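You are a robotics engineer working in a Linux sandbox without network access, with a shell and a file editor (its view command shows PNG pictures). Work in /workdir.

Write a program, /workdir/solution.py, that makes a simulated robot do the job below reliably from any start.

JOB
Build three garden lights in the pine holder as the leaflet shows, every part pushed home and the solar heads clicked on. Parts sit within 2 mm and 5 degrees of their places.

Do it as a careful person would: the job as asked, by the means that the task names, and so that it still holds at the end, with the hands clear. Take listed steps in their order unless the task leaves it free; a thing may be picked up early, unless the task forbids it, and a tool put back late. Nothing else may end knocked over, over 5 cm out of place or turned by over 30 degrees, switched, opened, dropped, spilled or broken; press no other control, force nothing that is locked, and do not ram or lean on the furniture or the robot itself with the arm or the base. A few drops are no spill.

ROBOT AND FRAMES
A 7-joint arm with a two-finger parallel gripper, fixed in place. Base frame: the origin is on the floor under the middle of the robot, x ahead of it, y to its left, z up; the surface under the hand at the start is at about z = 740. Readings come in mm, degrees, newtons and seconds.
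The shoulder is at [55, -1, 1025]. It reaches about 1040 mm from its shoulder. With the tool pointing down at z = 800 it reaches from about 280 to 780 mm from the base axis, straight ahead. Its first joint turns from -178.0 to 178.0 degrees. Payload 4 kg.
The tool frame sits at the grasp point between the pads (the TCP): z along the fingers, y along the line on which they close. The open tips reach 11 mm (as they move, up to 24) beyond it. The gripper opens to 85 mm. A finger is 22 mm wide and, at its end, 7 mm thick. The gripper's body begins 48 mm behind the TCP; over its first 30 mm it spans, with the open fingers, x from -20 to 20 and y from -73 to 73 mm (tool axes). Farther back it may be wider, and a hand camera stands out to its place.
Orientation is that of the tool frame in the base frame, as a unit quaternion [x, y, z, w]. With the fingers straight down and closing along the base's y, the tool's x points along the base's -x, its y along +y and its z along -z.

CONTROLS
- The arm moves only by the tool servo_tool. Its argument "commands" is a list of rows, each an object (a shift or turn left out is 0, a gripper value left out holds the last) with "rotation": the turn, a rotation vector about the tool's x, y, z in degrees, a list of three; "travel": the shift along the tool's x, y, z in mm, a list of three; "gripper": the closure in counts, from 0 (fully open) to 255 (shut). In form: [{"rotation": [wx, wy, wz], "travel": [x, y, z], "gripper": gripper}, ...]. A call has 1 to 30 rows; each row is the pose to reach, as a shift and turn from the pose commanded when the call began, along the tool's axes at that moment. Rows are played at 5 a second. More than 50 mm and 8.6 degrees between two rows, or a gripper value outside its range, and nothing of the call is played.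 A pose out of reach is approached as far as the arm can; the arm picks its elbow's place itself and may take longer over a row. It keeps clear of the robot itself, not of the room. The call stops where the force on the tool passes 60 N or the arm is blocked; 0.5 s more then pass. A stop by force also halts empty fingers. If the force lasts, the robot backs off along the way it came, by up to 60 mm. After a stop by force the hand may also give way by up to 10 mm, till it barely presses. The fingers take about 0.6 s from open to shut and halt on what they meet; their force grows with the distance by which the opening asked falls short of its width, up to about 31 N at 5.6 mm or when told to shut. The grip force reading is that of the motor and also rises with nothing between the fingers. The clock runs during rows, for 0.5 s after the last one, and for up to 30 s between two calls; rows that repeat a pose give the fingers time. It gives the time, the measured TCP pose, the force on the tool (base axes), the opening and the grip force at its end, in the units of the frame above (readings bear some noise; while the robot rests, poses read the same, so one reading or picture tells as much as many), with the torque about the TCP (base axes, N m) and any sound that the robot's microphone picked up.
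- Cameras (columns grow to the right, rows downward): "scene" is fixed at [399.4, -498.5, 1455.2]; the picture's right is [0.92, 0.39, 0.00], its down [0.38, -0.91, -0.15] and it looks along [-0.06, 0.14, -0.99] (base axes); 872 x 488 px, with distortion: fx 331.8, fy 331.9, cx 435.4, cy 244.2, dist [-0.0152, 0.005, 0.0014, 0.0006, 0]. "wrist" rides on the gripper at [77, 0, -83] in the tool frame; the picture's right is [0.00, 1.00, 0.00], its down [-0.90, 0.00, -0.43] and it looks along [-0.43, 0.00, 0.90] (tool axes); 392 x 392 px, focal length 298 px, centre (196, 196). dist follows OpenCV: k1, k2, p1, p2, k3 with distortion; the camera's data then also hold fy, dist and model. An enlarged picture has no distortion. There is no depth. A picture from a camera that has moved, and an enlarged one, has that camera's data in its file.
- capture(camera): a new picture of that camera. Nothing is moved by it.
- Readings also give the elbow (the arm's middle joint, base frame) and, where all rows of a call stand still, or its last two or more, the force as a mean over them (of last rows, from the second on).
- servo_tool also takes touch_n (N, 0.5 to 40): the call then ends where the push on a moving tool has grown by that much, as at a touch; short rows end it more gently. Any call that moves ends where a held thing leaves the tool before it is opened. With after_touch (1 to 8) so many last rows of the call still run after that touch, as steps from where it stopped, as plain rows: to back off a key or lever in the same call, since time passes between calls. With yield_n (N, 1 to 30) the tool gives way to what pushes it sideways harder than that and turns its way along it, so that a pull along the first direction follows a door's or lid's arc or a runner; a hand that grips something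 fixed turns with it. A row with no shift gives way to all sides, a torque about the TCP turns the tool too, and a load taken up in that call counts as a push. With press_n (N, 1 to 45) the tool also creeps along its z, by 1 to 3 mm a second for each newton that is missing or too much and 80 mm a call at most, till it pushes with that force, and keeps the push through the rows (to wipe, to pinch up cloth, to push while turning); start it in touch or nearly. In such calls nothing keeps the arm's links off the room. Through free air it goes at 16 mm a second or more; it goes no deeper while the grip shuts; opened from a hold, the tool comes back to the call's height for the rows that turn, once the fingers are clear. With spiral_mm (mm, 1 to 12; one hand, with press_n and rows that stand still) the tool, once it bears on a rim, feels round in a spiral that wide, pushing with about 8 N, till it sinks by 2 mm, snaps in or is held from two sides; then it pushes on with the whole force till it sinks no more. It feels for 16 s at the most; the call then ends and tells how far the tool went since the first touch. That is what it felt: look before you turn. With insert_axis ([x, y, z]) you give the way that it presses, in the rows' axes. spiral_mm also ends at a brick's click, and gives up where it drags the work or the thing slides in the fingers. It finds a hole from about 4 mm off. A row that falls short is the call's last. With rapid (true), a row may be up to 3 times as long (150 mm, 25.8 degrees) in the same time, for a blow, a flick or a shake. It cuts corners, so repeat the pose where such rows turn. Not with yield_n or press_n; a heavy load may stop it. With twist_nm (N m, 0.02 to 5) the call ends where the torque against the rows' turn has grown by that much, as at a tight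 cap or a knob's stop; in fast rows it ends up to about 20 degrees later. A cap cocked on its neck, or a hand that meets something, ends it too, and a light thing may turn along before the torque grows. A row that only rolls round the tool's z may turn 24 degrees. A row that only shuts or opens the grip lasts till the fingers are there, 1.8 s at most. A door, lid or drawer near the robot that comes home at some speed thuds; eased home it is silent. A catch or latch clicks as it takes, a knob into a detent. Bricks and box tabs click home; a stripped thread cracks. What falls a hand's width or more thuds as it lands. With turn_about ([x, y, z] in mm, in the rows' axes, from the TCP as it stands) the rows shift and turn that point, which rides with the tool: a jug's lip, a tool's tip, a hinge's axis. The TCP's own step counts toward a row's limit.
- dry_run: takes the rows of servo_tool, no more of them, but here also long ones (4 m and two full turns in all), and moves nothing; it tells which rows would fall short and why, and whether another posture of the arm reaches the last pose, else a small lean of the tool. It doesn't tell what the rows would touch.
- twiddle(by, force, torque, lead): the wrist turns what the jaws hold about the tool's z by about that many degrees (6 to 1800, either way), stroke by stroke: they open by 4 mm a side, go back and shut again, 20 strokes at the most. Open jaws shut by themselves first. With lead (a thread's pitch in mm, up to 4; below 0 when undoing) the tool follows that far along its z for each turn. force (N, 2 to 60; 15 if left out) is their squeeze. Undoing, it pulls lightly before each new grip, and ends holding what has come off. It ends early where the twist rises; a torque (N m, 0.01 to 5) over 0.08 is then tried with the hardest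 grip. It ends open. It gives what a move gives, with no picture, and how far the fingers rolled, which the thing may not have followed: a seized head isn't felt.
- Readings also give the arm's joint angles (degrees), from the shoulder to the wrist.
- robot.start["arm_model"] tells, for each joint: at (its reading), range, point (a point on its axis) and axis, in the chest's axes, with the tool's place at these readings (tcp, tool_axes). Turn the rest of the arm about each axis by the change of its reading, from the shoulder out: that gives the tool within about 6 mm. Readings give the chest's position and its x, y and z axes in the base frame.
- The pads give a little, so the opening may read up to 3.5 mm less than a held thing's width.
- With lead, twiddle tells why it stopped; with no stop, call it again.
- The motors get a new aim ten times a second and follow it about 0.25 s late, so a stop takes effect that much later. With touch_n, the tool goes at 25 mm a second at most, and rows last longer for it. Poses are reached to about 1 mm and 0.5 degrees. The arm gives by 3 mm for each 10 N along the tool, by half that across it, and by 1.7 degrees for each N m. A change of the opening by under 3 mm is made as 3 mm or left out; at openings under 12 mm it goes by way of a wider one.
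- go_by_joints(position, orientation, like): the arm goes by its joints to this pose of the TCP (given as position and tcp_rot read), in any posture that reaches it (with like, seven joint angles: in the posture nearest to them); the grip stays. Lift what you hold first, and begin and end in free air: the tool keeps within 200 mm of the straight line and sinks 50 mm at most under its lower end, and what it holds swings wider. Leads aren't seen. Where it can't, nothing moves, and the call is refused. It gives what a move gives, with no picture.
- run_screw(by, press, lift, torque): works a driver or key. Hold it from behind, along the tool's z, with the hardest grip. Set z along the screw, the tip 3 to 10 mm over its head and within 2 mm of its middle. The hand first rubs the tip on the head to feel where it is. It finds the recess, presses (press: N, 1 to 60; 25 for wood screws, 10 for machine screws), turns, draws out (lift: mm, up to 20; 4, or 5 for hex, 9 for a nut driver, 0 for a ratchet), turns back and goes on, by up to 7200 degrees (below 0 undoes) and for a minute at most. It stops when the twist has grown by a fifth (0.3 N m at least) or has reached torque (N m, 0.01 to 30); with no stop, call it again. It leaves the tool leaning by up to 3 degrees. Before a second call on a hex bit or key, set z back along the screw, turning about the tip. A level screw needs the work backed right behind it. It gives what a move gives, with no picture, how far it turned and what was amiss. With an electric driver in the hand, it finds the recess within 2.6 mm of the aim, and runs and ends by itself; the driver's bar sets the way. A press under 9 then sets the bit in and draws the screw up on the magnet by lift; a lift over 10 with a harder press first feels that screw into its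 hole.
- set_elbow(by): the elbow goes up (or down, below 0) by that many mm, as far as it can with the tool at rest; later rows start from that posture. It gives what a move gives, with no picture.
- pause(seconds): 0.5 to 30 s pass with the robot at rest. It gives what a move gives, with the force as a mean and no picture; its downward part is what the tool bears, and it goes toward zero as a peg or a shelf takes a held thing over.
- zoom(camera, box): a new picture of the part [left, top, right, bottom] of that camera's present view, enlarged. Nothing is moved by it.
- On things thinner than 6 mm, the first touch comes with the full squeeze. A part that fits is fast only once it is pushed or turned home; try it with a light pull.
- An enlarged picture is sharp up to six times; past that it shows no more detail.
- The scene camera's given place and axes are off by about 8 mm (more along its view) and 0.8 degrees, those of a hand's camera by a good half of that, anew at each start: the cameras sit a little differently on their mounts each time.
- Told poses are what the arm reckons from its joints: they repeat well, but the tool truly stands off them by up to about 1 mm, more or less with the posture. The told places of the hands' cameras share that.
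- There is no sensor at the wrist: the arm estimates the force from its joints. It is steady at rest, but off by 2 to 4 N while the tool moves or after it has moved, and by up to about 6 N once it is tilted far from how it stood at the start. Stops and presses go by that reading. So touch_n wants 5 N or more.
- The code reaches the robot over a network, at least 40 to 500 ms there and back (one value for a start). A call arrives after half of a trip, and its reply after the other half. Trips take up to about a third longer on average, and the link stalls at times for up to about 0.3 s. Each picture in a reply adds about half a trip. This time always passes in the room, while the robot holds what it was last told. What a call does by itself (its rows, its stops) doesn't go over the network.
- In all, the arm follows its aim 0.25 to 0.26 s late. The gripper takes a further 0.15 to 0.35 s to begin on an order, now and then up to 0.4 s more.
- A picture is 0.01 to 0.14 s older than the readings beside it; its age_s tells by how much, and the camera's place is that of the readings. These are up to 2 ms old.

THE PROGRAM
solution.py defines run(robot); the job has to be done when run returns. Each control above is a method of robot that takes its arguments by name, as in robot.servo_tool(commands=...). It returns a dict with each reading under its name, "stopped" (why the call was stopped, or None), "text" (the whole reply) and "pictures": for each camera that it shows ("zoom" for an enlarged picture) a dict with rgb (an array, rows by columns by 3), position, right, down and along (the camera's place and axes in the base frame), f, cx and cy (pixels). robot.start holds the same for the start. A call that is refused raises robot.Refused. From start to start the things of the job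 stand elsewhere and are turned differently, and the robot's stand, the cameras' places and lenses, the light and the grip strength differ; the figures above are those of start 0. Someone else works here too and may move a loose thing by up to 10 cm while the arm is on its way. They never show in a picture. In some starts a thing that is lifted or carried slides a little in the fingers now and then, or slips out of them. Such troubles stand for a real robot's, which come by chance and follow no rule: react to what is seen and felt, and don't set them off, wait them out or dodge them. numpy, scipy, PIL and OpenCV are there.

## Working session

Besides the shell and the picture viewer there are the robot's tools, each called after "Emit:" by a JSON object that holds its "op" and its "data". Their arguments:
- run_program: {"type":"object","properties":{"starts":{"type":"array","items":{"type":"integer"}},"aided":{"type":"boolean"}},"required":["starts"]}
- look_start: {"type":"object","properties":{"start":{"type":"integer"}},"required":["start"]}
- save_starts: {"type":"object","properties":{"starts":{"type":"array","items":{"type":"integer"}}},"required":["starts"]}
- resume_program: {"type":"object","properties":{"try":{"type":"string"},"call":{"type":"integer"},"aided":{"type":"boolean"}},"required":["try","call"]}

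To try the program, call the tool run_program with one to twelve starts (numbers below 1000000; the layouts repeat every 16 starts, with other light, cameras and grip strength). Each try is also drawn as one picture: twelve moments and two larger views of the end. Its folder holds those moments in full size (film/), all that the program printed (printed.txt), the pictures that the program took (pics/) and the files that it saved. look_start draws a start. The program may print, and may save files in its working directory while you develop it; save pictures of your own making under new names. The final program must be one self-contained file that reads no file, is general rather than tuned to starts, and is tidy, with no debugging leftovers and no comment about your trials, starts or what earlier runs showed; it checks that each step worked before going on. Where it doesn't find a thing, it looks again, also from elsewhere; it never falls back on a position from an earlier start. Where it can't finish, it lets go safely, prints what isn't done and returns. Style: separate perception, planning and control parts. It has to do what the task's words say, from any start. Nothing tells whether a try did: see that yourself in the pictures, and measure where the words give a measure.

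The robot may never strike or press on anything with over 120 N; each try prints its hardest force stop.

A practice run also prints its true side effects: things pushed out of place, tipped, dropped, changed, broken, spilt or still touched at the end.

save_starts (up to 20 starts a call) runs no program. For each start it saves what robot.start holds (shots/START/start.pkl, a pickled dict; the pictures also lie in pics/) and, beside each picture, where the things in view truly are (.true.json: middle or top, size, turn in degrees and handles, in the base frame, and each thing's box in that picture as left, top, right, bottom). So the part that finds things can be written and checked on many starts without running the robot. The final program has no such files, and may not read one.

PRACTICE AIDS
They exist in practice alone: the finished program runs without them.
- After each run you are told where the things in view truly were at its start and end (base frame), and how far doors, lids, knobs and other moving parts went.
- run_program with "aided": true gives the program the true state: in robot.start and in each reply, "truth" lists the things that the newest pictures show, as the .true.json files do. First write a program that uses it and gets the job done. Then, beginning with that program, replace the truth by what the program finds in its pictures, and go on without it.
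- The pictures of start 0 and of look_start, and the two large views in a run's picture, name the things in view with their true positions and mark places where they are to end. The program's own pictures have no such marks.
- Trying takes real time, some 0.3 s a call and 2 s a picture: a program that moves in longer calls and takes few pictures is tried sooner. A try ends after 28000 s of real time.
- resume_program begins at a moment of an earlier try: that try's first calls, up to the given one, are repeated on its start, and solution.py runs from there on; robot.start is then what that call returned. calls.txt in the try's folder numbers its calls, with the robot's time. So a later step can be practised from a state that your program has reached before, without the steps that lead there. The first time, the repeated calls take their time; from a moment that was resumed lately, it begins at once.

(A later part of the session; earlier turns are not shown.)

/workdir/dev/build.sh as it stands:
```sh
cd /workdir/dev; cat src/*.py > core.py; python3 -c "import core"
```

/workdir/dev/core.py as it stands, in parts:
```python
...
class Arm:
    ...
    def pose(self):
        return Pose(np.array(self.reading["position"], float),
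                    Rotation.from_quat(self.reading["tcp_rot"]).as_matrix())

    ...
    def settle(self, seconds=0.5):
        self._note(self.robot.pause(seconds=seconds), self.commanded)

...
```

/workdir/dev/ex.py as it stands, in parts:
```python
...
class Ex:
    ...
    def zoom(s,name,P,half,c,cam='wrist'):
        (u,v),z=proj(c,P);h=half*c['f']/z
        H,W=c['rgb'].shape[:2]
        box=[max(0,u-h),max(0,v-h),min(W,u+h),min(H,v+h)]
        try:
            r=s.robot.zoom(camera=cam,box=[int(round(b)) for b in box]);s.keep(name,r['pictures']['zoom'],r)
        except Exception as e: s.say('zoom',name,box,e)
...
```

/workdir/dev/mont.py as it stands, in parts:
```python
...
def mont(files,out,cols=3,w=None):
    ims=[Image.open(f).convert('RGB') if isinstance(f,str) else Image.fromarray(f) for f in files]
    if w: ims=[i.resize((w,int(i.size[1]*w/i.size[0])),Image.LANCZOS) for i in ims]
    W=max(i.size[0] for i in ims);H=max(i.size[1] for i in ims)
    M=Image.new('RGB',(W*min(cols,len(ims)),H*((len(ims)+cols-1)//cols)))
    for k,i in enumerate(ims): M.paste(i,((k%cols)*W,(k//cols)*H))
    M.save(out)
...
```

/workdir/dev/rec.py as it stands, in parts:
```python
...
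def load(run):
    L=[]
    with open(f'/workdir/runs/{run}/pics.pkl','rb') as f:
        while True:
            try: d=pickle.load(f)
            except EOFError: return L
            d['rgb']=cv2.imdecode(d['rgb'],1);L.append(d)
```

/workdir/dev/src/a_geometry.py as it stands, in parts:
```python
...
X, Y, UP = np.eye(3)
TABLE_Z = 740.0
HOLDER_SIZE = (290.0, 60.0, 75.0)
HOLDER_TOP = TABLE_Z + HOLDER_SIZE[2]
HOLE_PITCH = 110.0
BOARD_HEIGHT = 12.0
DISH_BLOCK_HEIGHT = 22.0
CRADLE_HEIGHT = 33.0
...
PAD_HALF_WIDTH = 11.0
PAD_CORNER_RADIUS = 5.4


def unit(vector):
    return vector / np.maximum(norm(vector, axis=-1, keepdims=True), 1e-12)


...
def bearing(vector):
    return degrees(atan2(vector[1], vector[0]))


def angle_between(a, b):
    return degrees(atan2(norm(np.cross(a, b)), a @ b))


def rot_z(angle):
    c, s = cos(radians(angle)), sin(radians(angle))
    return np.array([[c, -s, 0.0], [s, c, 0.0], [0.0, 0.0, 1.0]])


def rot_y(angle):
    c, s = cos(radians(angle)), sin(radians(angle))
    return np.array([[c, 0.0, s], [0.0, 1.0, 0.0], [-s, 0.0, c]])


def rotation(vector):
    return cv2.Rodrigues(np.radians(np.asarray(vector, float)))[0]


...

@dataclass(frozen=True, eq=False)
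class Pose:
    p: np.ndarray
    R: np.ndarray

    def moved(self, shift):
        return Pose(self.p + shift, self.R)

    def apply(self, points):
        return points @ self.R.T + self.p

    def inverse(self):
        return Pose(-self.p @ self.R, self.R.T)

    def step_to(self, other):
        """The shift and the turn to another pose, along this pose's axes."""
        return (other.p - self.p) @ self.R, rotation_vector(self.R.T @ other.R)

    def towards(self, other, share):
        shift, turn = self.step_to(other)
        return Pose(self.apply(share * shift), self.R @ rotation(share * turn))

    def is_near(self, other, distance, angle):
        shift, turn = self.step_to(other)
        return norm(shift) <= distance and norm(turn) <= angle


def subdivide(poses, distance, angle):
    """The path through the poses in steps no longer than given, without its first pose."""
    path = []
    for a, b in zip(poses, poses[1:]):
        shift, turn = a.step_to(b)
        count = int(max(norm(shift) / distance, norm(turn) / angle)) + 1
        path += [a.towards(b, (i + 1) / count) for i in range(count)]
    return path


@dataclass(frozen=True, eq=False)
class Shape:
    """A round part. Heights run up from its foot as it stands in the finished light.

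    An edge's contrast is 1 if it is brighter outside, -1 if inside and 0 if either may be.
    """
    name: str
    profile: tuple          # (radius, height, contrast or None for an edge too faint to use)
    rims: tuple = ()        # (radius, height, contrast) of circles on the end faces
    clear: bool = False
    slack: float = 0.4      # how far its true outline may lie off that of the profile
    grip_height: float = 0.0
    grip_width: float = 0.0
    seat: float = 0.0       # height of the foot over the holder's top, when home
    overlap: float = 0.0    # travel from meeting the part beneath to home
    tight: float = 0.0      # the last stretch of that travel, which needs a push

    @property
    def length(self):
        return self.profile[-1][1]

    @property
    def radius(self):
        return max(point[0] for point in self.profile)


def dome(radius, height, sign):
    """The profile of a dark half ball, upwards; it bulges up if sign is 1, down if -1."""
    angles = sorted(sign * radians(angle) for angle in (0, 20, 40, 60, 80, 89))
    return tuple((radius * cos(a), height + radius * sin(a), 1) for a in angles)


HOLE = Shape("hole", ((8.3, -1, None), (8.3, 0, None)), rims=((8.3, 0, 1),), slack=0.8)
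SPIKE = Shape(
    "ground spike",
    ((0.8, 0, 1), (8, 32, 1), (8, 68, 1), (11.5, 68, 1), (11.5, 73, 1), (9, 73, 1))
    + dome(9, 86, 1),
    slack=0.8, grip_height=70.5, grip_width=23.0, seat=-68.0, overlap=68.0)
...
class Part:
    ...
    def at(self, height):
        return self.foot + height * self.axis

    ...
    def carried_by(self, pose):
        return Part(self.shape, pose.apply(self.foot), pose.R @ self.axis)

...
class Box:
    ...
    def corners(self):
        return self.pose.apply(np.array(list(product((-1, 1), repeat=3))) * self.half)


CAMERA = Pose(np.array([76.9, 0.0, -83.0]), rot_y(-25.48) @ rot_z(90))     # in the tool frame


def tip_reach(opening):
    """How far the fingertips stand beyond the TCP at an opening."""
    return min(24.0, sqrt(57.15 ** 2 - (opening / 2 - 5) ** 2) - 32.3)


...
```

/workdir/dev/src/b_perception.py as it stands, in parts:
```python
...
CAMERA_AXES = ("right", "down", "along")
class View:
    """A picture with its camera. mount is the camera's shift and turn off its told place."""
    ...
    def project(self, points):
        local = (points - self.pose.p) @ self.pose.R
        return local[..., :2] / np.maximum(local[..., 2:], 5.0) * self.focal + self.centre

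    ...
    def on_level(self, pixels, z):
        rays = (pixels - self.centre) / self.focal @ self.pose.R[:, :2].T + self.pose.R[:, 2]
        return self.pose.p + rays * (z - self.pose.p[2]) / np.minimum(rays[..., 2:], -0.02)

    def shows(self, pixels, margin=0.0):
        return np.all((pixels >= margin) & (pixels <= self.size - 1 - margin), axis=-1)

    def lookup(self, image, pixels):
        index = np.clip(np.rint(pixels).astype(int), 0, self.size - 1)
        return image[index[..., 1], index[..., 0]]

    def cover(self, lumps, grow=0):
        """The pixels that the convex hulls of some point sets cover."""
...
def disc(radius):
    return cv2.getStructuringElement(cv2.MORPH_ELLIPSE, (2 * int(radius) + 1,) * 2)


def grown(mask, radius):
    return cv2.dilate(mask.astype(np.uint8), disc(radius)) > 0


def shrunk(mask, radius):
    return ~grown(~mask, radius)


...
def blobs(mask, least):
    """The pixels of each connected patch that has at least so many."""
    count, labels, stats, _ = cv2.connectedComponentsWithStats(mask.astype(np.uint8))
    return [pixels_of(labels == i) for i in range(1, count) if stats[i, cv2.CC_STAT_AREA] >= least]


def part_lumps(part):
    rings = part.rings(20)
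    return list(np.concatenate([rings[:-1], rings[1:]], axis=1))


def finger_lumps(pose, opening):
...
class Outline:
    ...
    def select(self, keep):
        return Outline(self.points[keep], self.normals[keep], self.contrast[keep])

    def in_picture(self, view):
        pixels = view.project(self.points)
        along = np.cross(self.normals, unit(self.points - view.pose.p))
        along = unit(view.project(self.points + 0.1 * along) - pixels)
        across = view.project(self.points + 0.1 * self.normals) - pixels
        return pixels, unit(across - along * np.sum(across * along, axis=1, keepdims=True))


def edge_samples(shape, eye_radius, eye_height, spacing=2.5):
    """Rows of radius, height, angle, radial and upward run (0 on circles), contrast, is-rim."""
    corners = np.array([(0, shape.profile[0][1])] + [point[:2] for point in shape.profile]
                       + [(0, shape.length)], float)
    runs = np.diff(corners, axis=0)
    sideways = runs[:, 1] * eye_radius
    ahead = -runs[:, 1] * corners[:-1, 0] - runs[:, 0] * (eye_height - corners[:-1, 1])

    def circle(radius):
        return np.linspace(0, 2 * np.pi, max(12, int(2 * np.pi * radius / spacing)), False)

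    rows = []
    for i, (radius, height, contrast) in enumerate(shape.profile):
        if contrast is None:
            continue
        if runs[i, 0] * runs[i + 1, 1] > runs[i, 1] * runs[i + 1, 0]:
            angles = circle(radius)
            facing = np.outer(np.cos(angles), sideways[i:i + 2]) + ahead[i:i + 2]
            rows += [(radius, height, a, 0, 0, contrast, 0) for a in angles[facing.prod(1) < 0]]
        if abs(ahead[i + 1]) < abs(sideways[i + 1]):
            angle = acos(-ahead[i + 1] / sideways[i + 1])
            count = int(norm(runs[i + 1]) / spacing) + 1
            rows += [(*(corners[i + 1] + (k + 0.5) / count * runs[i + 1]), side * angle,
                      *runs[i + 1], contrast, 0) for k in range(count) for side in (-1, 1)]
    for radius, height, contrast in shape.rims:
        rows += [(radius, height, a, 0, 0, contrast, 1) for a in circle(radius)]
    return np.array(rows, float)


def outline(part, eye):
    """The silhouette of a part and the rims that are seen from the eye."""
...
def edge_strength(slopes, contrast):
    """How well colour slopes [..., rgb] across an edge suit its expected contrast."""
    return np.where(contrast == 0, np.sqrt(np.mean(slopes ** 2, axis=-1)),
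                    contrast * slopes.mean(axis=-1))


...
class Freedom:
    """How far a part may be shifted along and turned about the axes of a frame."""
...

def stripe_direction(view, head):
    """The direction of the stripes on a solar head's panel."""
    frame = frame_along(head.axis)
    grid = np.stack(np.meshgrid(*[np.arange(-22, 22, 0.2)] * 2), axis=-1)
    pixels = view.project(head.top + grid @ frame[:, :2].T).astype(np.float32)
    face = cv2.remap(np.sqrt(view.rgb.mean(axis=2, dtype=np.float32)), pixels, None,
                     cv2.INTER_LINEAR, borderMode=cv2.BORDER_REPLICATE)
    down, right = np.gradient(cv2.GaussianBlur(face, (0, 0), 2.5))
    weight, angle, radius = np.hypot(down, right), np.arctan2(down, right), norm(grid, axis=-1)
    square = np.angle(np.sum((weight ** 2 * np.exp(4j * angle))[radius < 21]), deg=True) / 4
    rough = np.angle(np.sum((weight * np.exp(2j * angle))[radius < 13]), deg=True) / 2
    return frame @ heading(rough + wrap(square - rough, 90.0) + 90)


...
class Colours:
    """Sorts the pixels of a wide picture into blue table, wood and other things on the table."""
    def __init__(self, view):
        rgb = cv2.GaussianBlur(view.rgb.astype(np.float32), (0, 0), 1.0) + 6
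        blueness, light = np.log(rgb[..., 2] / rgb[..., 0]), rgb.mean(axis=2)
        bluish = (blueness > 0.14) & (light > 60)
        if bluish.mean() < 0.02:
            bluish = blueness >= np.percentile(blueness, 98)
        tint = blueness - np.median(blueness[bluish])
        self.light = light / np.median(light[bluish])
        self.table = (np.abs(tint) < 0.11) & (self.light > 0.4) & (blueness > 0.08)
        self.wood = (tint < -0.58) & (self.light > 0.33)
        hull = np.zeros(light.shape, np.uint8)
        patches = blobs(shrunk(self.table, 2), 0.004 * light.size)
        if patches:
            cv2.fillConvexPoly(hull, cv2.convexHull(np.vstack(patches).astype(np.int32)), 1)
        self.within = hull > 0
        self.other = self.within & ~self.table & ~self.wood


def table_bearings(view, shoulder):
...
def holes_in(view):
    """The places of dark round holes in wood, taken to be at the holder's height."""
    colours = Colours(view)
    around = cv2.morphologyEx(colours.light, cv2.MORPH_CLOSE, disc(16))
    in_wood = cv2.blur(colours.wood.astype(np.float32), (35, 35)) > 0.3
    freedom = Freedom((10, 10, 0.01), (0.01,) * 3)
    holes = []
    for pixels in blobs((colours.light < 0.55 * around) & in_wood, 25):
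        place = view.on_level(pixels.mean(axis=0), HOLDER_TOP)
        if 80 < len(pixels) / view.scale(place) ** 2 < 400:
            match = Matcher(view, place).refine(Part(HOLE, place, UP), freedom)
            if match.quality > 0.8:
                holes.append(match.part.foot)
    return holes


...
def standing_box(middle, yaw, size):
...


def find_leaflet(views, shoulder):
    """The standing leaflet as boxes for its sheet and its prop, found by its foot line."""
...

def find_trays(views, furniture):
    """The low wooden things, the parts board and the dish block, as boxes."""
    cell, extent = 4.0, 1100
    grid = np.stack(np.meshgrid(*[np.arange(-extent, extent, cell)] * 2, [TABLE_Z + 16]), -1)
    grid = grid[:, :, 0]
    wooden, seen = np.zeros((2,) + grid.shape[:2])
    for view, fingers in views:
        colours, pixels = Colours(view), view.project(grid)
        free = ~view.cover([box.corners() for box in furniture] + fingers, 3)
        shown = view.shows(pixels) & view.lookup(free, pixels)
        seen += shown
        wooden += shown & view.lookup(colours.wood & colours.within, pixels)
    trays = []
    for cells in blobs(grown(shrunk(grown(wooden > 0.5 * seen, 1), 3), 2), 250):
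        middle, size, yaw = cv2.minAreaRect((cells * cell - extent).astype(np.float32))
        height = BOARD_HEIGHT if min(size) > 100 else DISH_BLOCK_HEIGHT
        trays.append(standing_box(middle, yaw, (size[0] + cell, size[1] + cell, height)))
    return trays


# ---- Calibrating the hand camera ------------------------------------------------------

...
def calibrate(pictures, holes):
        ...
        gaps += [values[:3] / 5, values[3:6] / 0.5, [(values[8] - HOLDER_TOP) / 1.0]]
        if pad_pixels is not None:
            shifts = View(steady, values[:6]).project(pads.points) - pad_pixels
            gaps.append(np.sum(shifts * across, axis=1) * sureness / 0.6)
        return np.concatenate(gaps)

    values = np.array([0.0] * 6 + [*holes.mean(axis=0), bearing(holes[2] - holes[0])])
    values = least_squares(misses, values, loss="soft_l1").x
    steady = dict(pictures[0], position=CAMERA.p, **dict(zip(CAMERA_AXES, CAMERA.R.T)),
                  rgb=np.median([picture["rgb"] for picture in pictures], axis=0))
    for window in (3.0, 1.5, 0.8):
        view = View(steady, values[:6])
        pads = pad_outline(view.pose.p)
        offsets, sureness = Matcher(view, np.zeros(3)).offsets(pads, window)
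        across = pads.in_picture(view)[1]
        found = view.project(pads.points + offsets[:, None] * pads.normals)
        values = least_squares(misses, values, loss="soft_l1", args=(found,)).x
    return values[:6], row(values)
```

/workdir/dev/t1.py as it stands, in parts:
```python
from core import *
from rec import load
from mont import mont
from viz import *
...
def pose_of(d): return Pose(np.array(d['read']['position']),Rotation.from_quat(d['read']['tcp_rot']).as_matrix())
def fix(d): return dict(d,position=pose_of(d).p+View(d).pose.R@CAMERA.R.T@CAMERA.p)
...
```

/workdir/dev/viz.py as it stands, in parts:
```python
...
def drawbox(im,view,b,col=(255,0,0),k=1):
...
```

View /tmp/m.png

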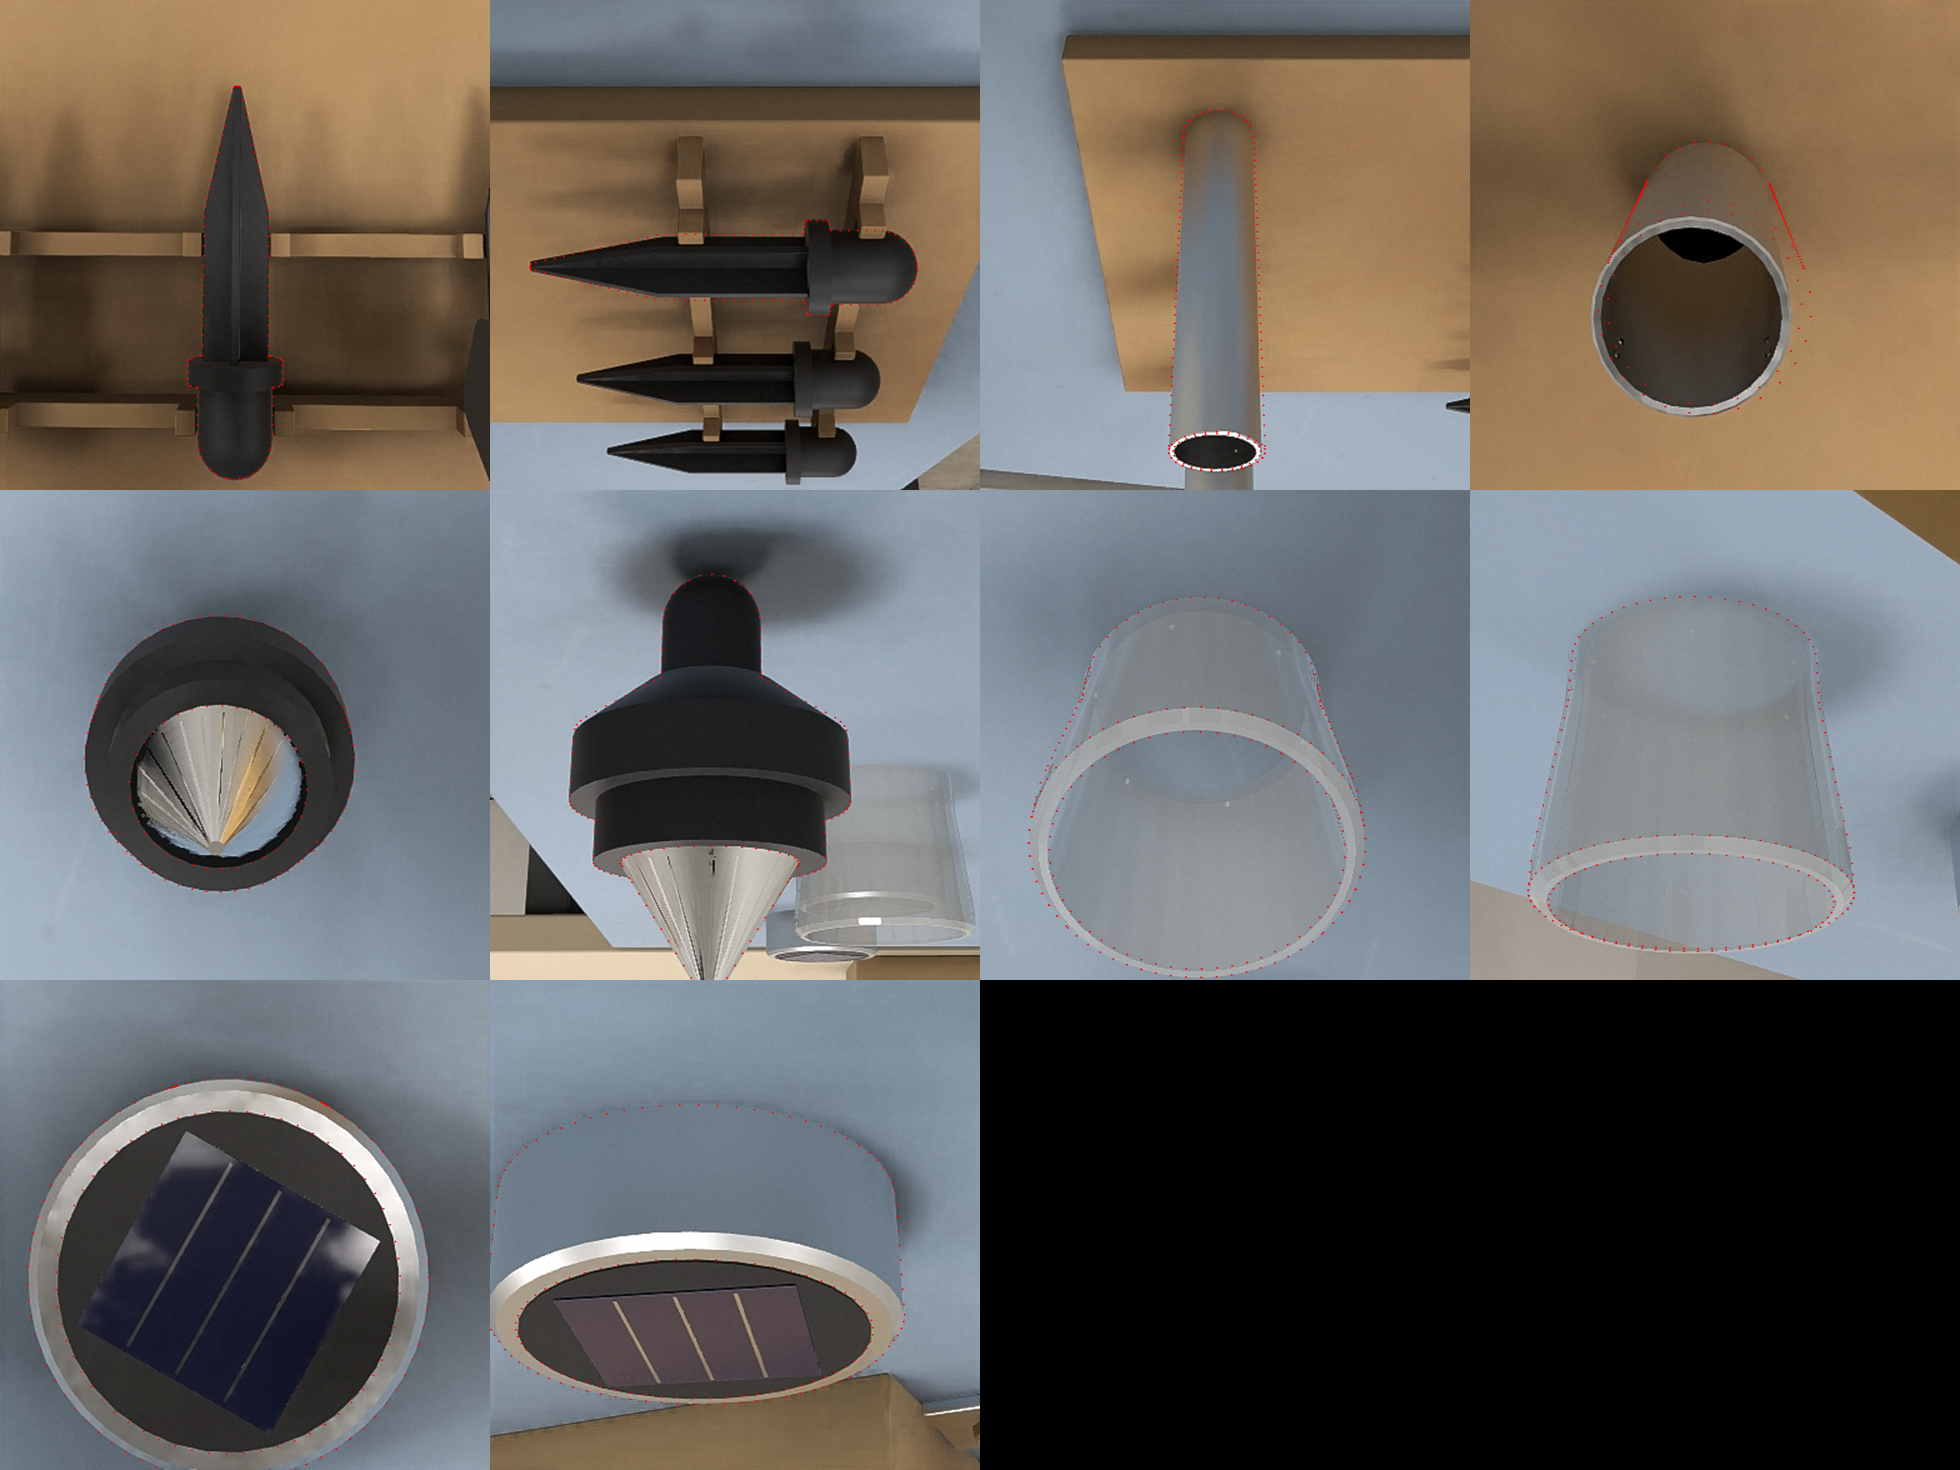

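```bash
cd /workdir/dev
python3 - <<'E'
p='src/a_geometry.py';s=open(p).read()
s=s.replace("PAD_CORNER_RADIUS = 5.4\n","")
a=s.index('@dataclass(frozen=True, eq=False)\nclass Shape');b=s.index('@dataclass(frozen=True, eq=False)\nclass Part')
s=s[:a]+'''@dataclass(frozen=True, eq=False)
class Shape:
    """A round part. Heights run up from its foot as it stands in the finished light.

    An edge's contrast is 1 if it is brighter outside, -1 if inside and 0 if either may be.
    """
    name: str
    profile: tuple          # (radius, height, contrast or None for an edge too faint to use)
    rims: tuple = ()        # (radius, height, contrast) of circles on the end faces
    clear: bool = False
    slack: float = 0.4      # how far its true outline may lie off that of the profile
    dark: tuple = (0, 1)    # the least and the most of it that looks dark
    rests: tuple = ()       # the tilts at which it rests on a level surface
    grip_height: float = 0.0
    shoulder: tuple = ()    # (opening, height) at which the fingertips can push it down
    seat: float = 0.0       # height of the foot over the holder's top, when home
    overlap: float = 0.0    # travel from meeting the part beneath to home
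    tight: float = 0.0      # the last stretch of that travel, which needs a push

    @property
    def length(self):
        return self.profile[-1][1]

    @property
    def radius(self):
        return max(point[0] for point in self.profile)

    @property
    def width(self):
        return 2 * self.radius

    @property
    def free_opening(self):
        """The opening at which the fingers pass the part."""
        return self.width + 17


def dome(radius, height, sign):
    """The profile of a dark half ball, upwards; it bulges up if sign is 1, down if -1."""
    angles = sorted(sign * radians(angle) for angle in (0, 20, 40, 60, 80, 89))
    return tuple((radius * cos(a), height + radius * sin(a), 1) for a in angles)


HOLE = Shape("hole", ((8.3, -1, None), (8.3, 0, None)), rims=((8.3, 0, 1),), slack=0.8)
SPIKE = Shape(
    "ground spike",
    ((0.8, 0, 1), (8, 32, 1), (8, 68, 1), (11.5, 68, 1), (11.5, 73, 1), (9, 73, 1))
    + dome(9, 86, 1),
    slack=0.8, dark=(0.5, 1), rests=(84.5, 101),
    grip_height=70, shoulder=(0, 95), seat=-68, overlap=68)
STEM = Shape(
    "steel stem", ((11, 0, 0), (11, 100, 0)),
    rims=((9.8, 0, 1), (11, 0, 0), (9.8, 100, 1), (11, 100, 0)), rests=(0, 90),
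    grip_height=84, shoulder=(14, 100), seat=5, overlap=22, tight=10)
REFLECTOR = Shape(
    "reflector base",
    dome(9, 9, -1) + ((9, 22, 1), (11, 22, 1), (24, 32, 1), (24, 43, 1), (19.5, 43, 1),
                      (19.5, 53, 1), (15, 53, 0), (1, 74, 0)),
    rims=((15, 53, -1),), dark=(0.2, 1), rests=(0, 59.5, 90, 114),
    grip_height=37.5, shoulder=(41, 43), seat=83, overlap=22, tight=10)
LENS = Shape(
    "ribbed lens", ((22.2, 0, 0), (22.2, 10, 0), (26, 38, 0), (26, 43.5, 0), (25, 45, None)),
    rims=((22.7, 45, 0), (26, 43.5, 0)), clear=True, dark=(0, 0.2), rests=(0, 84.5, 180),
    grip_height=39, shoulder=(42, 45), seat=126, overlap=31, tight=5)
HEAD = Shape(
    "solar head", ((29.5, 0, 0), (29.5, 18, 0), (28, 20, 0)), rims=((25, 20, 1),),
    rests=(0, 90, 180), grip_height=11, shoulder=(20, 20), seat=165, overlap=6, tight=1.2)
STEPS = (SPIKE, STEM, REFLECTOR, LENS, HEAD)


'''+s[b:]
s=s.replace('''    def moved(self, shift):
        return replace(self, foot=self.foot + shift)
''','''    @property
    def waist(self):
        """The point of the axis at which it is gripped."""
        return self.at(self.shape.grip_height)

    @property
    def tilt(self):
        return angle_between(self.axis, UP)

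    @property
    def lowest(self):
        return min(self.at(h)[2] - r * hypot(*self.axis[:2]) for r, h, _ in self.shape.profile)

    def moved(self, shift):
        return replace(self, foot=self.foot + shift)

    def turned(self, vector):
        """The part after a turn about its waist."""
        return self.moved(-self.waist).carried_by(Pose(self.waist, rotation(vector)))
''')
s=s.replace('''@dataclass(frozen=True, eq=False)
class Box:''','''def resting(shape, tilt, yaw, level):
    """A part at rest on a level, with its middle over the origin."""
    axis = rot_z(yaw) @ rot_y(tilt) @ UP
    part = Part(shape, -axis * shape.length / 2, axis)
    return part.moved((level - part.lowest) * UP)


@dataclass(frozen=True, eq=False)
class Box:''')
s=s.replace('''repeat=3))) * self.half)
''','''repeat=3))) * self.half)

    @property
    def top(self):
        return self.pose.p[2] + self.half[2]

    def margin(self, point):
        """How far inside the sides of a standing box a point lies."""
        return (self.half - np.abs((point - self.pose.p) @ self.pose.R))[:2].min()
''')
open(p,'w').write(s)

p='src/b_perception.py';s=open(p).read()
s=s.replace("max(12, int(2 * np.pi * radius / spacing))","max(40, int(2 * np.pi * radius / spacing))")
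s=s.replace("""            count = int(norm(runs[i + 1]) / spacing) + 1
""","""            spoke = np.array([cos(angle), sin(angle), 0.0])
            sight = unit(radius * spoke + (-eye_radius, 0, height - eye_height))
            run = runs[i + 1, 0] * spoke + runs[i + 1, 1] * UP
            count = int(sqrt(max(run @ run - (run @ sight) ** 2, 0.0)) / spacing) + 1
""")
a=s.index('@dataclass(frozen=True, eq=False)\nclass Freedom');b=s.index('def stripe_direction')
s=s[:a]+'''@dataclass(frozen=True, eq=False)
class Match:
    part: Part
    quality: float          # how well its outline lies on edges of the picture, 0 to 1


class Matcher:
    """Fits outlines to one picture. Hidden pixels and points under a height are left out.

    A reach is how far to search along x, y and z. A freedom is how far a part is likely to
    be shifted along and turned about them.
    """
    FAINT = 0.12            # the weakest slope that counts, in root grey levels per mm
    LEAST_POINTS = 16
    COARSE, FINE = 2.5, 0.8

    def __init__(self, view, near, hidden=None, above=-np.inf):
        self.view, self.hidden, self.above = view, hidden, above
        self.scale = float(view.scale(near))
        rgb = view.rgb.astype(np.float32)
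        self.colours = cv2.GaussianBlur(rgb, (0, 0), max(0.7, 0.2 * self.scale))
        self.slopes = {}
        for step in (self.COARSE, self.FINE):
            tones = cv2.GaussianBlur(np.sqrt(rgb + 4), (0, 0), max(0.8, 0.5 * step * self.scale))
            self.slopes[step] = np.stack(np.gradient(tones * self.scale, axis=(1, 0)), axis=2)

    def visible(self, part):
        """The edges in view and the number of points that they are to be judged by."""
        edges = outline(part, self.view.pose.p)
        edges = edges.select(edges.points[:, 2] > self.above)
        pixels = self.view.project(edges.points)
        keep = self.view.shows(pixels, 3)
        if self.hidden is not None:
            keep &= ~self.view.lookup(self.hidden, pixels)
        return edges.select(keep), max(keep.sum(), 0.6 * len(keep), self.LEAST_POINTS)

    def search(self, part, reach, step):
        """The best match on a grid of shifts."""
        edges, count = self.visible(part)
        if len(edges.points) < self.LEAST_POINTS:
            return Match(part, 0.0)
        share = len(edges.points) / count
        edges = edges.select(slice(None, None, 3 if step == self.COARSE else 1))
        counts = (np.array(reach) / step).astype(int)
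        shifts = step * (np.indices(2 * counts + 1).reshape(3, -1).T - counts)
        pixels = self.view.project(edges.points + shifts[:, None])
        slopes = self.view.lookup(self.slopes[step], pixels)
        u, v = edges.in_picture(self.view)[1].astype(np.float32).T[..., None]
        square = edge_strength(slopes[:, :, 0] * u + slopes[:, :, 1] * v, edges.contrast)
        askew = np.abs(slopes[:, :, 1] * u - slopes[:, :, 0] * v).mean(axis=-1)
        votes = np.maximum(square - 1.5 * askew, 0) / (np.abs(square) + self.FAINT / 2)
        scores = share * np.mean(votes * self.view.shows(pixels), axis=1)
        return Match(part.moved(shifts[scores.argmax()]), float(scores.max()))

    def offsets(self, edges, window):
        """How far outside each outline point its edge lies in the picture, and how sure it is."""
        pixels, across = edges.in_picture(self.view)
        reach = max(2.5, window * self.scale)
        steps = np.arange(-int(2 * reach) - 2, int(2 * reach) + 3) / 2
        grid = (pixels[:, None] + steps[:, None] * across[:, None]).astype(np.float32)
        colours = cv2.remap(self.colours, grid, None, cv2.INTER_CUBIC,
                            borderMode=cv2.BORDER_REPLICATE)
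        level = 2 * np.sqrt(colours.mean(axis=(1, 2), keepdims=True) + 4)
        slopes = (colours[:, 2:] - colours[:, :-2]) * self.scale / level
        strength = edge_strength(slopes, edges.contrast[:, None])
        before, middle, after = strength[:, :-2], strength[:, 1:-1], strength[:, 2:]
        peaks = np.where((middle >= before) & (middle > after), np.maximum(middle, 0), 0)
        steps = steps[2:-2]
        best = np.arange(len(pixels)), (np.sqrt(peaks) * np.exp(-(steps / reach) ** 2)).argmax(1)
        bend = np.minimum(before[best] - 2 * middle[best] + after[best], -1e-9)
        found = steps[best[1]] + np.clip(0.25 * (before[best] - after[best]) / bend, -0.5, 0.5)
        per_mm = np.sum((self.view.project(edges.points + edges.normals) - pixels) * across, 1)
        return found / per_mm, np.clip(peaks[best] / self.FAINT - 0.5, 0, 1)

    def refine(self, part, freedom):
        """Draw the outline onto the edges next to it."""
        stiffness, total = (0.6 / np.array(freedom)) ** 2, np.zeros(6)
        for window in (2.0, 1.5, 1.0, 1.0, 0.7, 0.7):
            edges, _ = self.visible(part)
            if len(edges.points) < self.LEAST_POINTS:
                return Match(part, 0.0)
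            offsets, sureness = self.offsets(edges, window)
            levers = np.radians(np.cross(edges.points - part.waist, edges.normals))
            effect = np.hstack([edges.normals, levers])
            step, spread = np.zeros(6), max(0.3 * window, part.shape.slack)
            for _ in range(3):
                weights = sureness / (1 + ((offsets - effect @ step) / spread) ** 2)
                step = np.linalg.solve((effect.T * weights) @ effect + np.diag(stiffness),
                                       (effect.T * weights) @ offsets - stiffness * total)
            total += step
            part = part.turned(step[3:]).moved(step[:3])
        return self.search(part, (0, 0, 0), self.FINE)

    def fit(self, guesses, reach, freedom):
        """Search from every guess, first coarsely and then finely, and refine the best."""
        def best(matches, count):
            return sorted(matches, key=lambda match: -match.quality)[:count]

        if max(reach) > 6:
            guesses = [match.part for match in
                       best((self.search(guess, reach, self.COARSE) for guess in guesses), 3)]
            reach = np.minimum(reach, 3.5)
        close = best((self.search(guess, reach, self.FINE) for guess in guesses), 2)
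        return best((self.refine(match.part, freedom) for match in close), 1)[0]

    def dark_enough(self, part):
        """Whether as much of the part looks dark as is to be expected."""
        light = self.colours.mean(axis=2)
        free = np.ones(light.shape, bool) if self.hidden is None else ~self.hidden
        inside = self.view.cover(part_lumps(part)) & free
        if not inside.any():
            return False
        share = np.mean(light[inside] < 0.55 * np.percentile(light[free], 70))
        return part.shape.dark[0] <= share <= part.shape.dark[1]


'''+s[b:]
s=s.replace("    freedom = Freedom((10, 10, 0.01), (0.01,) * 3)\n","").replace("refine(Part(HOLE, place, UP), freedom)","refine(Part(HOLE, place, UP), (10, 10) + (0.01,) * 4)").replace("match.quality > 0.8:\n                holes","match.quality > 0.7:\n                holes")
s=s.replace("""        self.other = self.within & ~self.table & ~self.wood
""","""        self.other = self.within & ~self.table & ~self.wood
        self.glassy = self.table & (light > 1.035 * cv2.medianBlur(np.uint8(light / 2), 11) * 2)
""")
a=s.index('def find_trays');b=s.index('# ---- Calibrating')
s=s[:a]+'''class TableMap:
    """The table from above, put together from wide views with their hidden pixels."""
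    CELL, EXTENT = 4.0, 1100

    def __init__(self, views, hidden):
        steps = np.arange(-self.EXTENT, self.EXTENT, self.CELL)
        self.grid = np.stack(np.meshgrid(steps, steps, [TABLE_Z + 16]), axis=-1)[:, :, 0]
        seen, wood, table = np.zeros((3,) + self.grid.shape[:2])
        for view, mask in zip(views, hidden):
            colours, pixels = Colours(view), view.project(self.grid)
            shown = view.shows(pixels) & ~view.lookup(mask, pixels)
            seen += shown
            wood += shown & view.lookup(colours.wood & colours.within, pixels)
            table += shown & view.lookup(colours.table, pixels)
        self.wood, self.table = wood > 0.5 * seen, table > 0

    def trays(self):
        """The low wooden things, the parts board and the dish block, as boxes."""
        boxes = []
        for cells in blobs(grown(shrunk(grown(self.wood, 1), 3), 2), 250):
            places = (cells * self.CELL - self.EXTENT).astype(np.float32)
            middle, size, yaw = cv2.minAreaRect(places)
            height = BOARD_HEIGHT if min(size) > 100 else DISH_BLOCK_HEIGHT
            boxes.append(standing_box(middle, yaw, (*np.add(size, self.CELL), height)))
        return boxes

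    def inner_places(self):
        """Places on the table that lie well away from its edges."""
        inner = shrunk(ndimage.binary_fill_holes(grown(self.table, 3)), 110 / self.CELL)
        return self.grid[::6, ::6][inner[::6, ::6]] * (1, 1, 0)


'''+s[b:]
s+='''

# ---- The bench as it is known, and looking at it --------------------------------------

class Light:
    """A hole of the holder with the parts that have been fitted there."""

    def __init__(self, hole):
        self.hole, self.parts = hole, []

    @property
    def needs(self):
        return STEPS[len(self.parts)] if len(self.parts) < len(STEPS) else None

    def seat(self):
        """The next part as it will sit when it is home."""
        x, y, _ = self.parts[-1].waist if self.parts else self.hole
        return Part(self.needs, np.array([x, y, self.hole[2] + self.needs.seat]), UP)


class Bench:
    """The holder with its lights, the furniture and the loose parts."""

    def __init__(self, holes):
        self.lights = [Light(hole) for hole in holes]
        self.yaw = bearing(holes[2] - holes[0])
        self.holder = standing_box(holes[1], self.yaw, HOLDER_SIZE)
        self.brackets = standing_box(holes[1], self.yaw, BRACKETS_SIZE)
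        self.leaflet, self.trays, self.loose = [], [], []
        self.places = np.zeros((0, 3))

    @property
    def furniture(self):
        return [self.holder, self.brackets] + self.leaflet

    @property
    def parts(self):
        return self.loose + [part for light in self.lights for part in light.parts]

    def hidden_in(self, view):
        """The pixels that show the fingers, the furniture or the lights."""
        lumps = [box.corners() for box in self.furniture] + view.picture["fingers"]
        lumps += [lump for light in self.lights for part in light.parts
                  for lump in part_lumps(part)]
        return view.cover(lumps, 3)

    def map_out(self, views, shoulder):
        self.leaflet = find_leaflet(views, shoulder) or self.leaflet
        table = TableMap(views, [self.hidden_in(view) for view in views])
        self.trays, self.places = table.trays(), table.inner_places()

    def note(self, part):
        """Enter a loose part in place of whatever was thought to be there."""
        self.loose = [other for other in self.loose if norm(other.middle - part.middle) > 20]
        self.loose.append(part)

    def forget(self, part):
        self.loose = [other for other in self.loose if other is not part]

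    def unexplained(self, view):
        """The pixels of a wide view that may show parts which are not known yet."""
        colours = Colours(view)
        trays = view.cover([tray.corners() for tray in self.trays])
        known = view.cover([lump for part in self.loose for lump in part_lumps(part)], 4)
        known |= grown(self.hidden_in(view), 2) | (grown(trays, 5) & ~shrunk(trays, 5))
        return (colours.other | colours.glassy) & shrunk(colours.within, 3) & ~known

    def ways_to_rest(self, place, unusual):
        """Shape, tilt and level of the parts as they are laid out, or of all other ways to lie."""
        trays = [tray for tray in self.trays if tray.margin(place) > -35]
        levels = [tray.top for tray in trays]
        if all(tray.margin(place) < 35 for tray in trays):
            levels.append(TABLE_Z)
        ways = [(shape, tilt, level) for shape, level in product(STEPS, levels)
                for tilt in shape.rests if (tilt > 0) == unusual]
        if TABLE_Z + BOARD_HEIGHT in levels and not unusual:
            ways.append((SPIKE, 90, TABLE_Z + CRADLE_HEIGHT - SPIKE.radius))
        return ways


class Eyes:
    """The hand camera. It looks from wherever the arm stands."""
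    SURE, LIKELY = 0.6, 0.5
    AT_REST = (5, 5, 0.3, 0.3, 0.3, 6)

    def __init__(self, robot, arm):
        self.robot, self.arm = robot, arm
        self.lens = robot.start["pictures"]["wrist"]
        self.mount = np.zeros(6)

    def _view(self, picture, in_tool=False):
        """The view of a picture, placed by the tool's reading or in the tool's own frame."""
        tool = Pose(self.arm.pose.p, View(picture).pose.R @ CAMERA.R.T)
        return View(self._mounted(picture, ORIGIN if in_tool else tool), self.mount)

    def _mounted(self, picture, tool):
        return dict(picture, position=tool.apply(CAMERA.p),
                    fingers=finger_lumps(tool, self.arm.opening),
                    **dict(zip(CAMERA_AXES, (tool.R @ CAMERA.R).T)))

    def wide(self):
        self.arm.settle()
        return self._view(self.robot.capture(camera="wrist")["pictures"]["wrist"])

    def close_up(self, place, reach, in_tool=False):
        """An enlarged view that reaches so far round a place."""
        self.arm.settle()
        view = View(self._mounted(self.lens, ORIGIN if in_tool else self.arm.pose), self.mount)
        side = int(np.clip(2 * reach * view.scale(place), view.size[0] / 6, view.size.min()))
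        left, top = np.clip(view.project(place) - side / 2, 0, view.size - side).astype(int)
        box = [int(left), int(top), int(left + side), int(top + side)]
        return self._view(self.robot.zoom(camera="wrist", box=box)["pictures"]["zoom"], in_tool)

    def identify(self, bench, place):
        """The loose part at about this place, or None."""
        view = self.close_up(place, 85)
        matcher = Matcher(view, place, bench.hidden_in(view))
        best = Match(None, self.LIKELY)
        for unusual in (False, True):
            for shape, tilt, level in bench.ways_to_rest(place, unusual):
                yaws = np.arange(0, 360, 5 if shape.length > 90 else 10) if tilt % 180 else [0]
                guesses = [resting(shape, tilt, yaw, level) for yaw in yaws]
                shift = view.on_level(view.project(place), guesses[0].middle[2]) * (1, 1, 0)
                match = matcher.fit([guess.moved(shift) for guess in guesses], (33, 33, 0),
                                    self.AT_REST)
                new = all(norm(match.part.middle - part.middle) > 20 for part in bench.loose)
                if match.quality > best.quality and new and matcher.dark_enough(match.part):
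                    best = match
            if best.quality > self.SURE:
                break
        return best.part

    def scan(self, bench):
        """Enter the parts in view that are not known yet."""
        view = self.wide()
        left = bench.unexplained(view)
        scale = float(view.scale(view.on_level(view.centre, TABLE_Z + 30)))
        window = disc(min(32 * scale, 60)).astype(np.float32)
        for _ in range(16):
            area = cv2.filter2D(left.astype(np.float32), -1, window,
                                borderType=cv2.BORDER_CONSTANT) / scale ** 2
            _, most, _, pixel = cv2.minMaxLoc(cv2.GaussianBlur(area, (0, 0), 6 * scale))
            if most < 200:
                break
            part = self.identify(bench, view.on_level(np.array(pixel), TABLE_Z + 30))
            done = cv2.circle(np.zeros(left.shape, np.uint8), pixel, int(30 * scale), 1, -1) > 0
            if part is not None:
                bench.note(part)
                done = view.cover(part_lumps(part), 4)
            left &= ~done

    def locate(self, part):
        """A loose part again, if it is still close to its place; else None."""
        view = self.close_up(part.middle, max(part.shape.length / 2, part.shape.radius) + 25)
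        matcher = Matcher(view, part.middle, view.cover(view.picture["fingers"], 3))
        turns = (-6, -3, 0, 3, 6) if 5 < part.tilt < 175 else (0,)
        match = matcher.fit([part.turned(turn * UP) for turn in turns], (15, 15, 0), self.AT_REST)
        return match.part if match.quality > self.LIKELY else None

    def in_hand(self, held):
        """The held part as it now sits in the fingers, and the view (tool frame); or None."""
        shape = held.shape
        view = self.close_up(held.at(0.6 * shape.length), 55, in_tool=True)
        matcher = Matcher(view, held.waist, view.cover(view.picture["fingers"], 3))
        match = matcher.fit([held.turned(turn * Y) for turn in range(-32, 33, 4)], (13, 0, 18),
                            (3, 0.3, 3, 0.3, 5, 0.3))
        unmoved = matcher.refine(held, (0.5, 0.3, 0.5, 0.3, 1, 0.3))
        if unmoved.quality > match.quality - 0.01:
            match = unmoved
        return (match.part, view) if match.quality > 0.35 else None

    def on_light(self, light):
        """The part that a light needs next, if it is on it, home or not; else None."""
        seat = light.seat()
        shape = seat.shape
        view = self.close_up(seat.at(shape.grip_height + 5), 55)
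        matcher = Matcher(view, seat.waist, view.cover(view.picture["fingers"], 3),
                          above=seat.foot[2] + shape.overlap * (shape in (SPIKE, REFLECTOR)))
        sway = 0.2 + 0.01 * (seat.waist[2] - light.hole[2])
        guesses = [seat.moved(lift * UP) for lift in np.arange(0, shape.overlap + 2, 2.0)]
        match = matcher.fit(guesses, (3 * sway, 3 * sway, 0), (sway, sway, 3, 0.3, 0.3, 0.3))
        return match.part if match.quality > 0.45 else None
'''
s=s.replace("""    steady = dict(pictures[0], position=CAMERA.p, **dict(zip(CAMERA_AXES, CAMERA.R.T)),
""","""    steady = dict(pictures[0], position=CAMERA.p, **dict(zip(CAMERA_AXES, CAMERA.R.T)),
""")
open(p,'w').write(s)
p='src/a_geometry.py';s=open(p).read()
s=s.replace("HOLDER_TOP = ","BRACKETS_SIZE = (340.0, 30.0, 25.0)\nHOLDER_TOP = ")
s=s.replace("def subdivide(","ORIGIN = Pose(np.zeros(3), np.eye(3))\n\n\ndef subdivide(")
open(p,'w').write(s)
E
sh build.sh; python3 t1.py | awk 'NR%3==0'; cat > t2.py <<'E'
from t1 import *
cal=pickle.load(open('/tmp/cal.pkl','rb'));ims=[]
for run in ['009_start4','009_start10','009_start14','009_start15']:
    m,h,sh=cal[run]
    S=[View(dict(fix(d),fingers=finger_lumps(pose_of(d),85.3)),m) for d in load(run) if d['tag']=='survey']
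    t=time.time();B=Bench(h);B.map_out(S,sh);print(time.time()-t,[(b.pose.p,b.half*2) for b in B.trays],len(B.places))
    for v in S:
        im=v.rgb.copy();im[B.unexplained(v)]=(255,0,255)
        for b in B.furniture+B.trays: drawbox(im,v,b)
        ims.append(im)
mont(ims,'/tmp/m.png',5)
E
rm /tmp/m.png; python3 t2.py
```

```text
008_start3 mount [-0.33  1.82  4.46  0.23  0.16 -0.15] [ 426.96 -427.53  815.16]
009_start4 mount [ 0.88  0.77  5.78  0.18 -0.07  0.05] [463.13 392.38 815.17]
009_start8 mount [-0.09 -0.89  4.67 -0.14  0.26 -0.12] [ 428.18 -427.52  815.6 ]
009_start10 mount [-1.06  3.59 -7.32 -0.54  0.03  0.37] [604.62   0.   815.54]
009_start14 mount [ 0.97 -1.14 -1.54  0.1   0.03 -0.02] [ 427.4  -357.76  814.85]
009_start15 mount [ 0.01 -0.75 -6.83  0.3   0.44  0.39] [ 554.95 -149.76  815.11]
 [ 470.19 -385.4   815.25]]
0.49553585052490234 [(array([721., 197., 751.]), array([ 52.08, 230.27,  22.  ])), (array([174.86, 621.33, 746.  ]), array([256.66, 198.98,  12.  ]))] 563
0.4272737503051758 [(array([ 648., -318.,  751.]), array([232.,  52.,  22.])), (array([580.4 , 301.63, 746.  ]), array([256.57, 199.47,  12.  ]))] 575
0.43407154083251953 [(array([ 386.94, -606.71,  751.  ]), array([233.04,  54.39,  22.  ])), (array([664.4, -80.8, 746. ]), array([197.2 , 256.23,  12.  ]))] 598
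0.4121057987213135 [(array([ 600., -470.,  751.]), array([232.,  52.,  22.])), (array([476.94, 182.73, 746.  ]), array([257.9 , 198.43,  12.  ]))] 558
```

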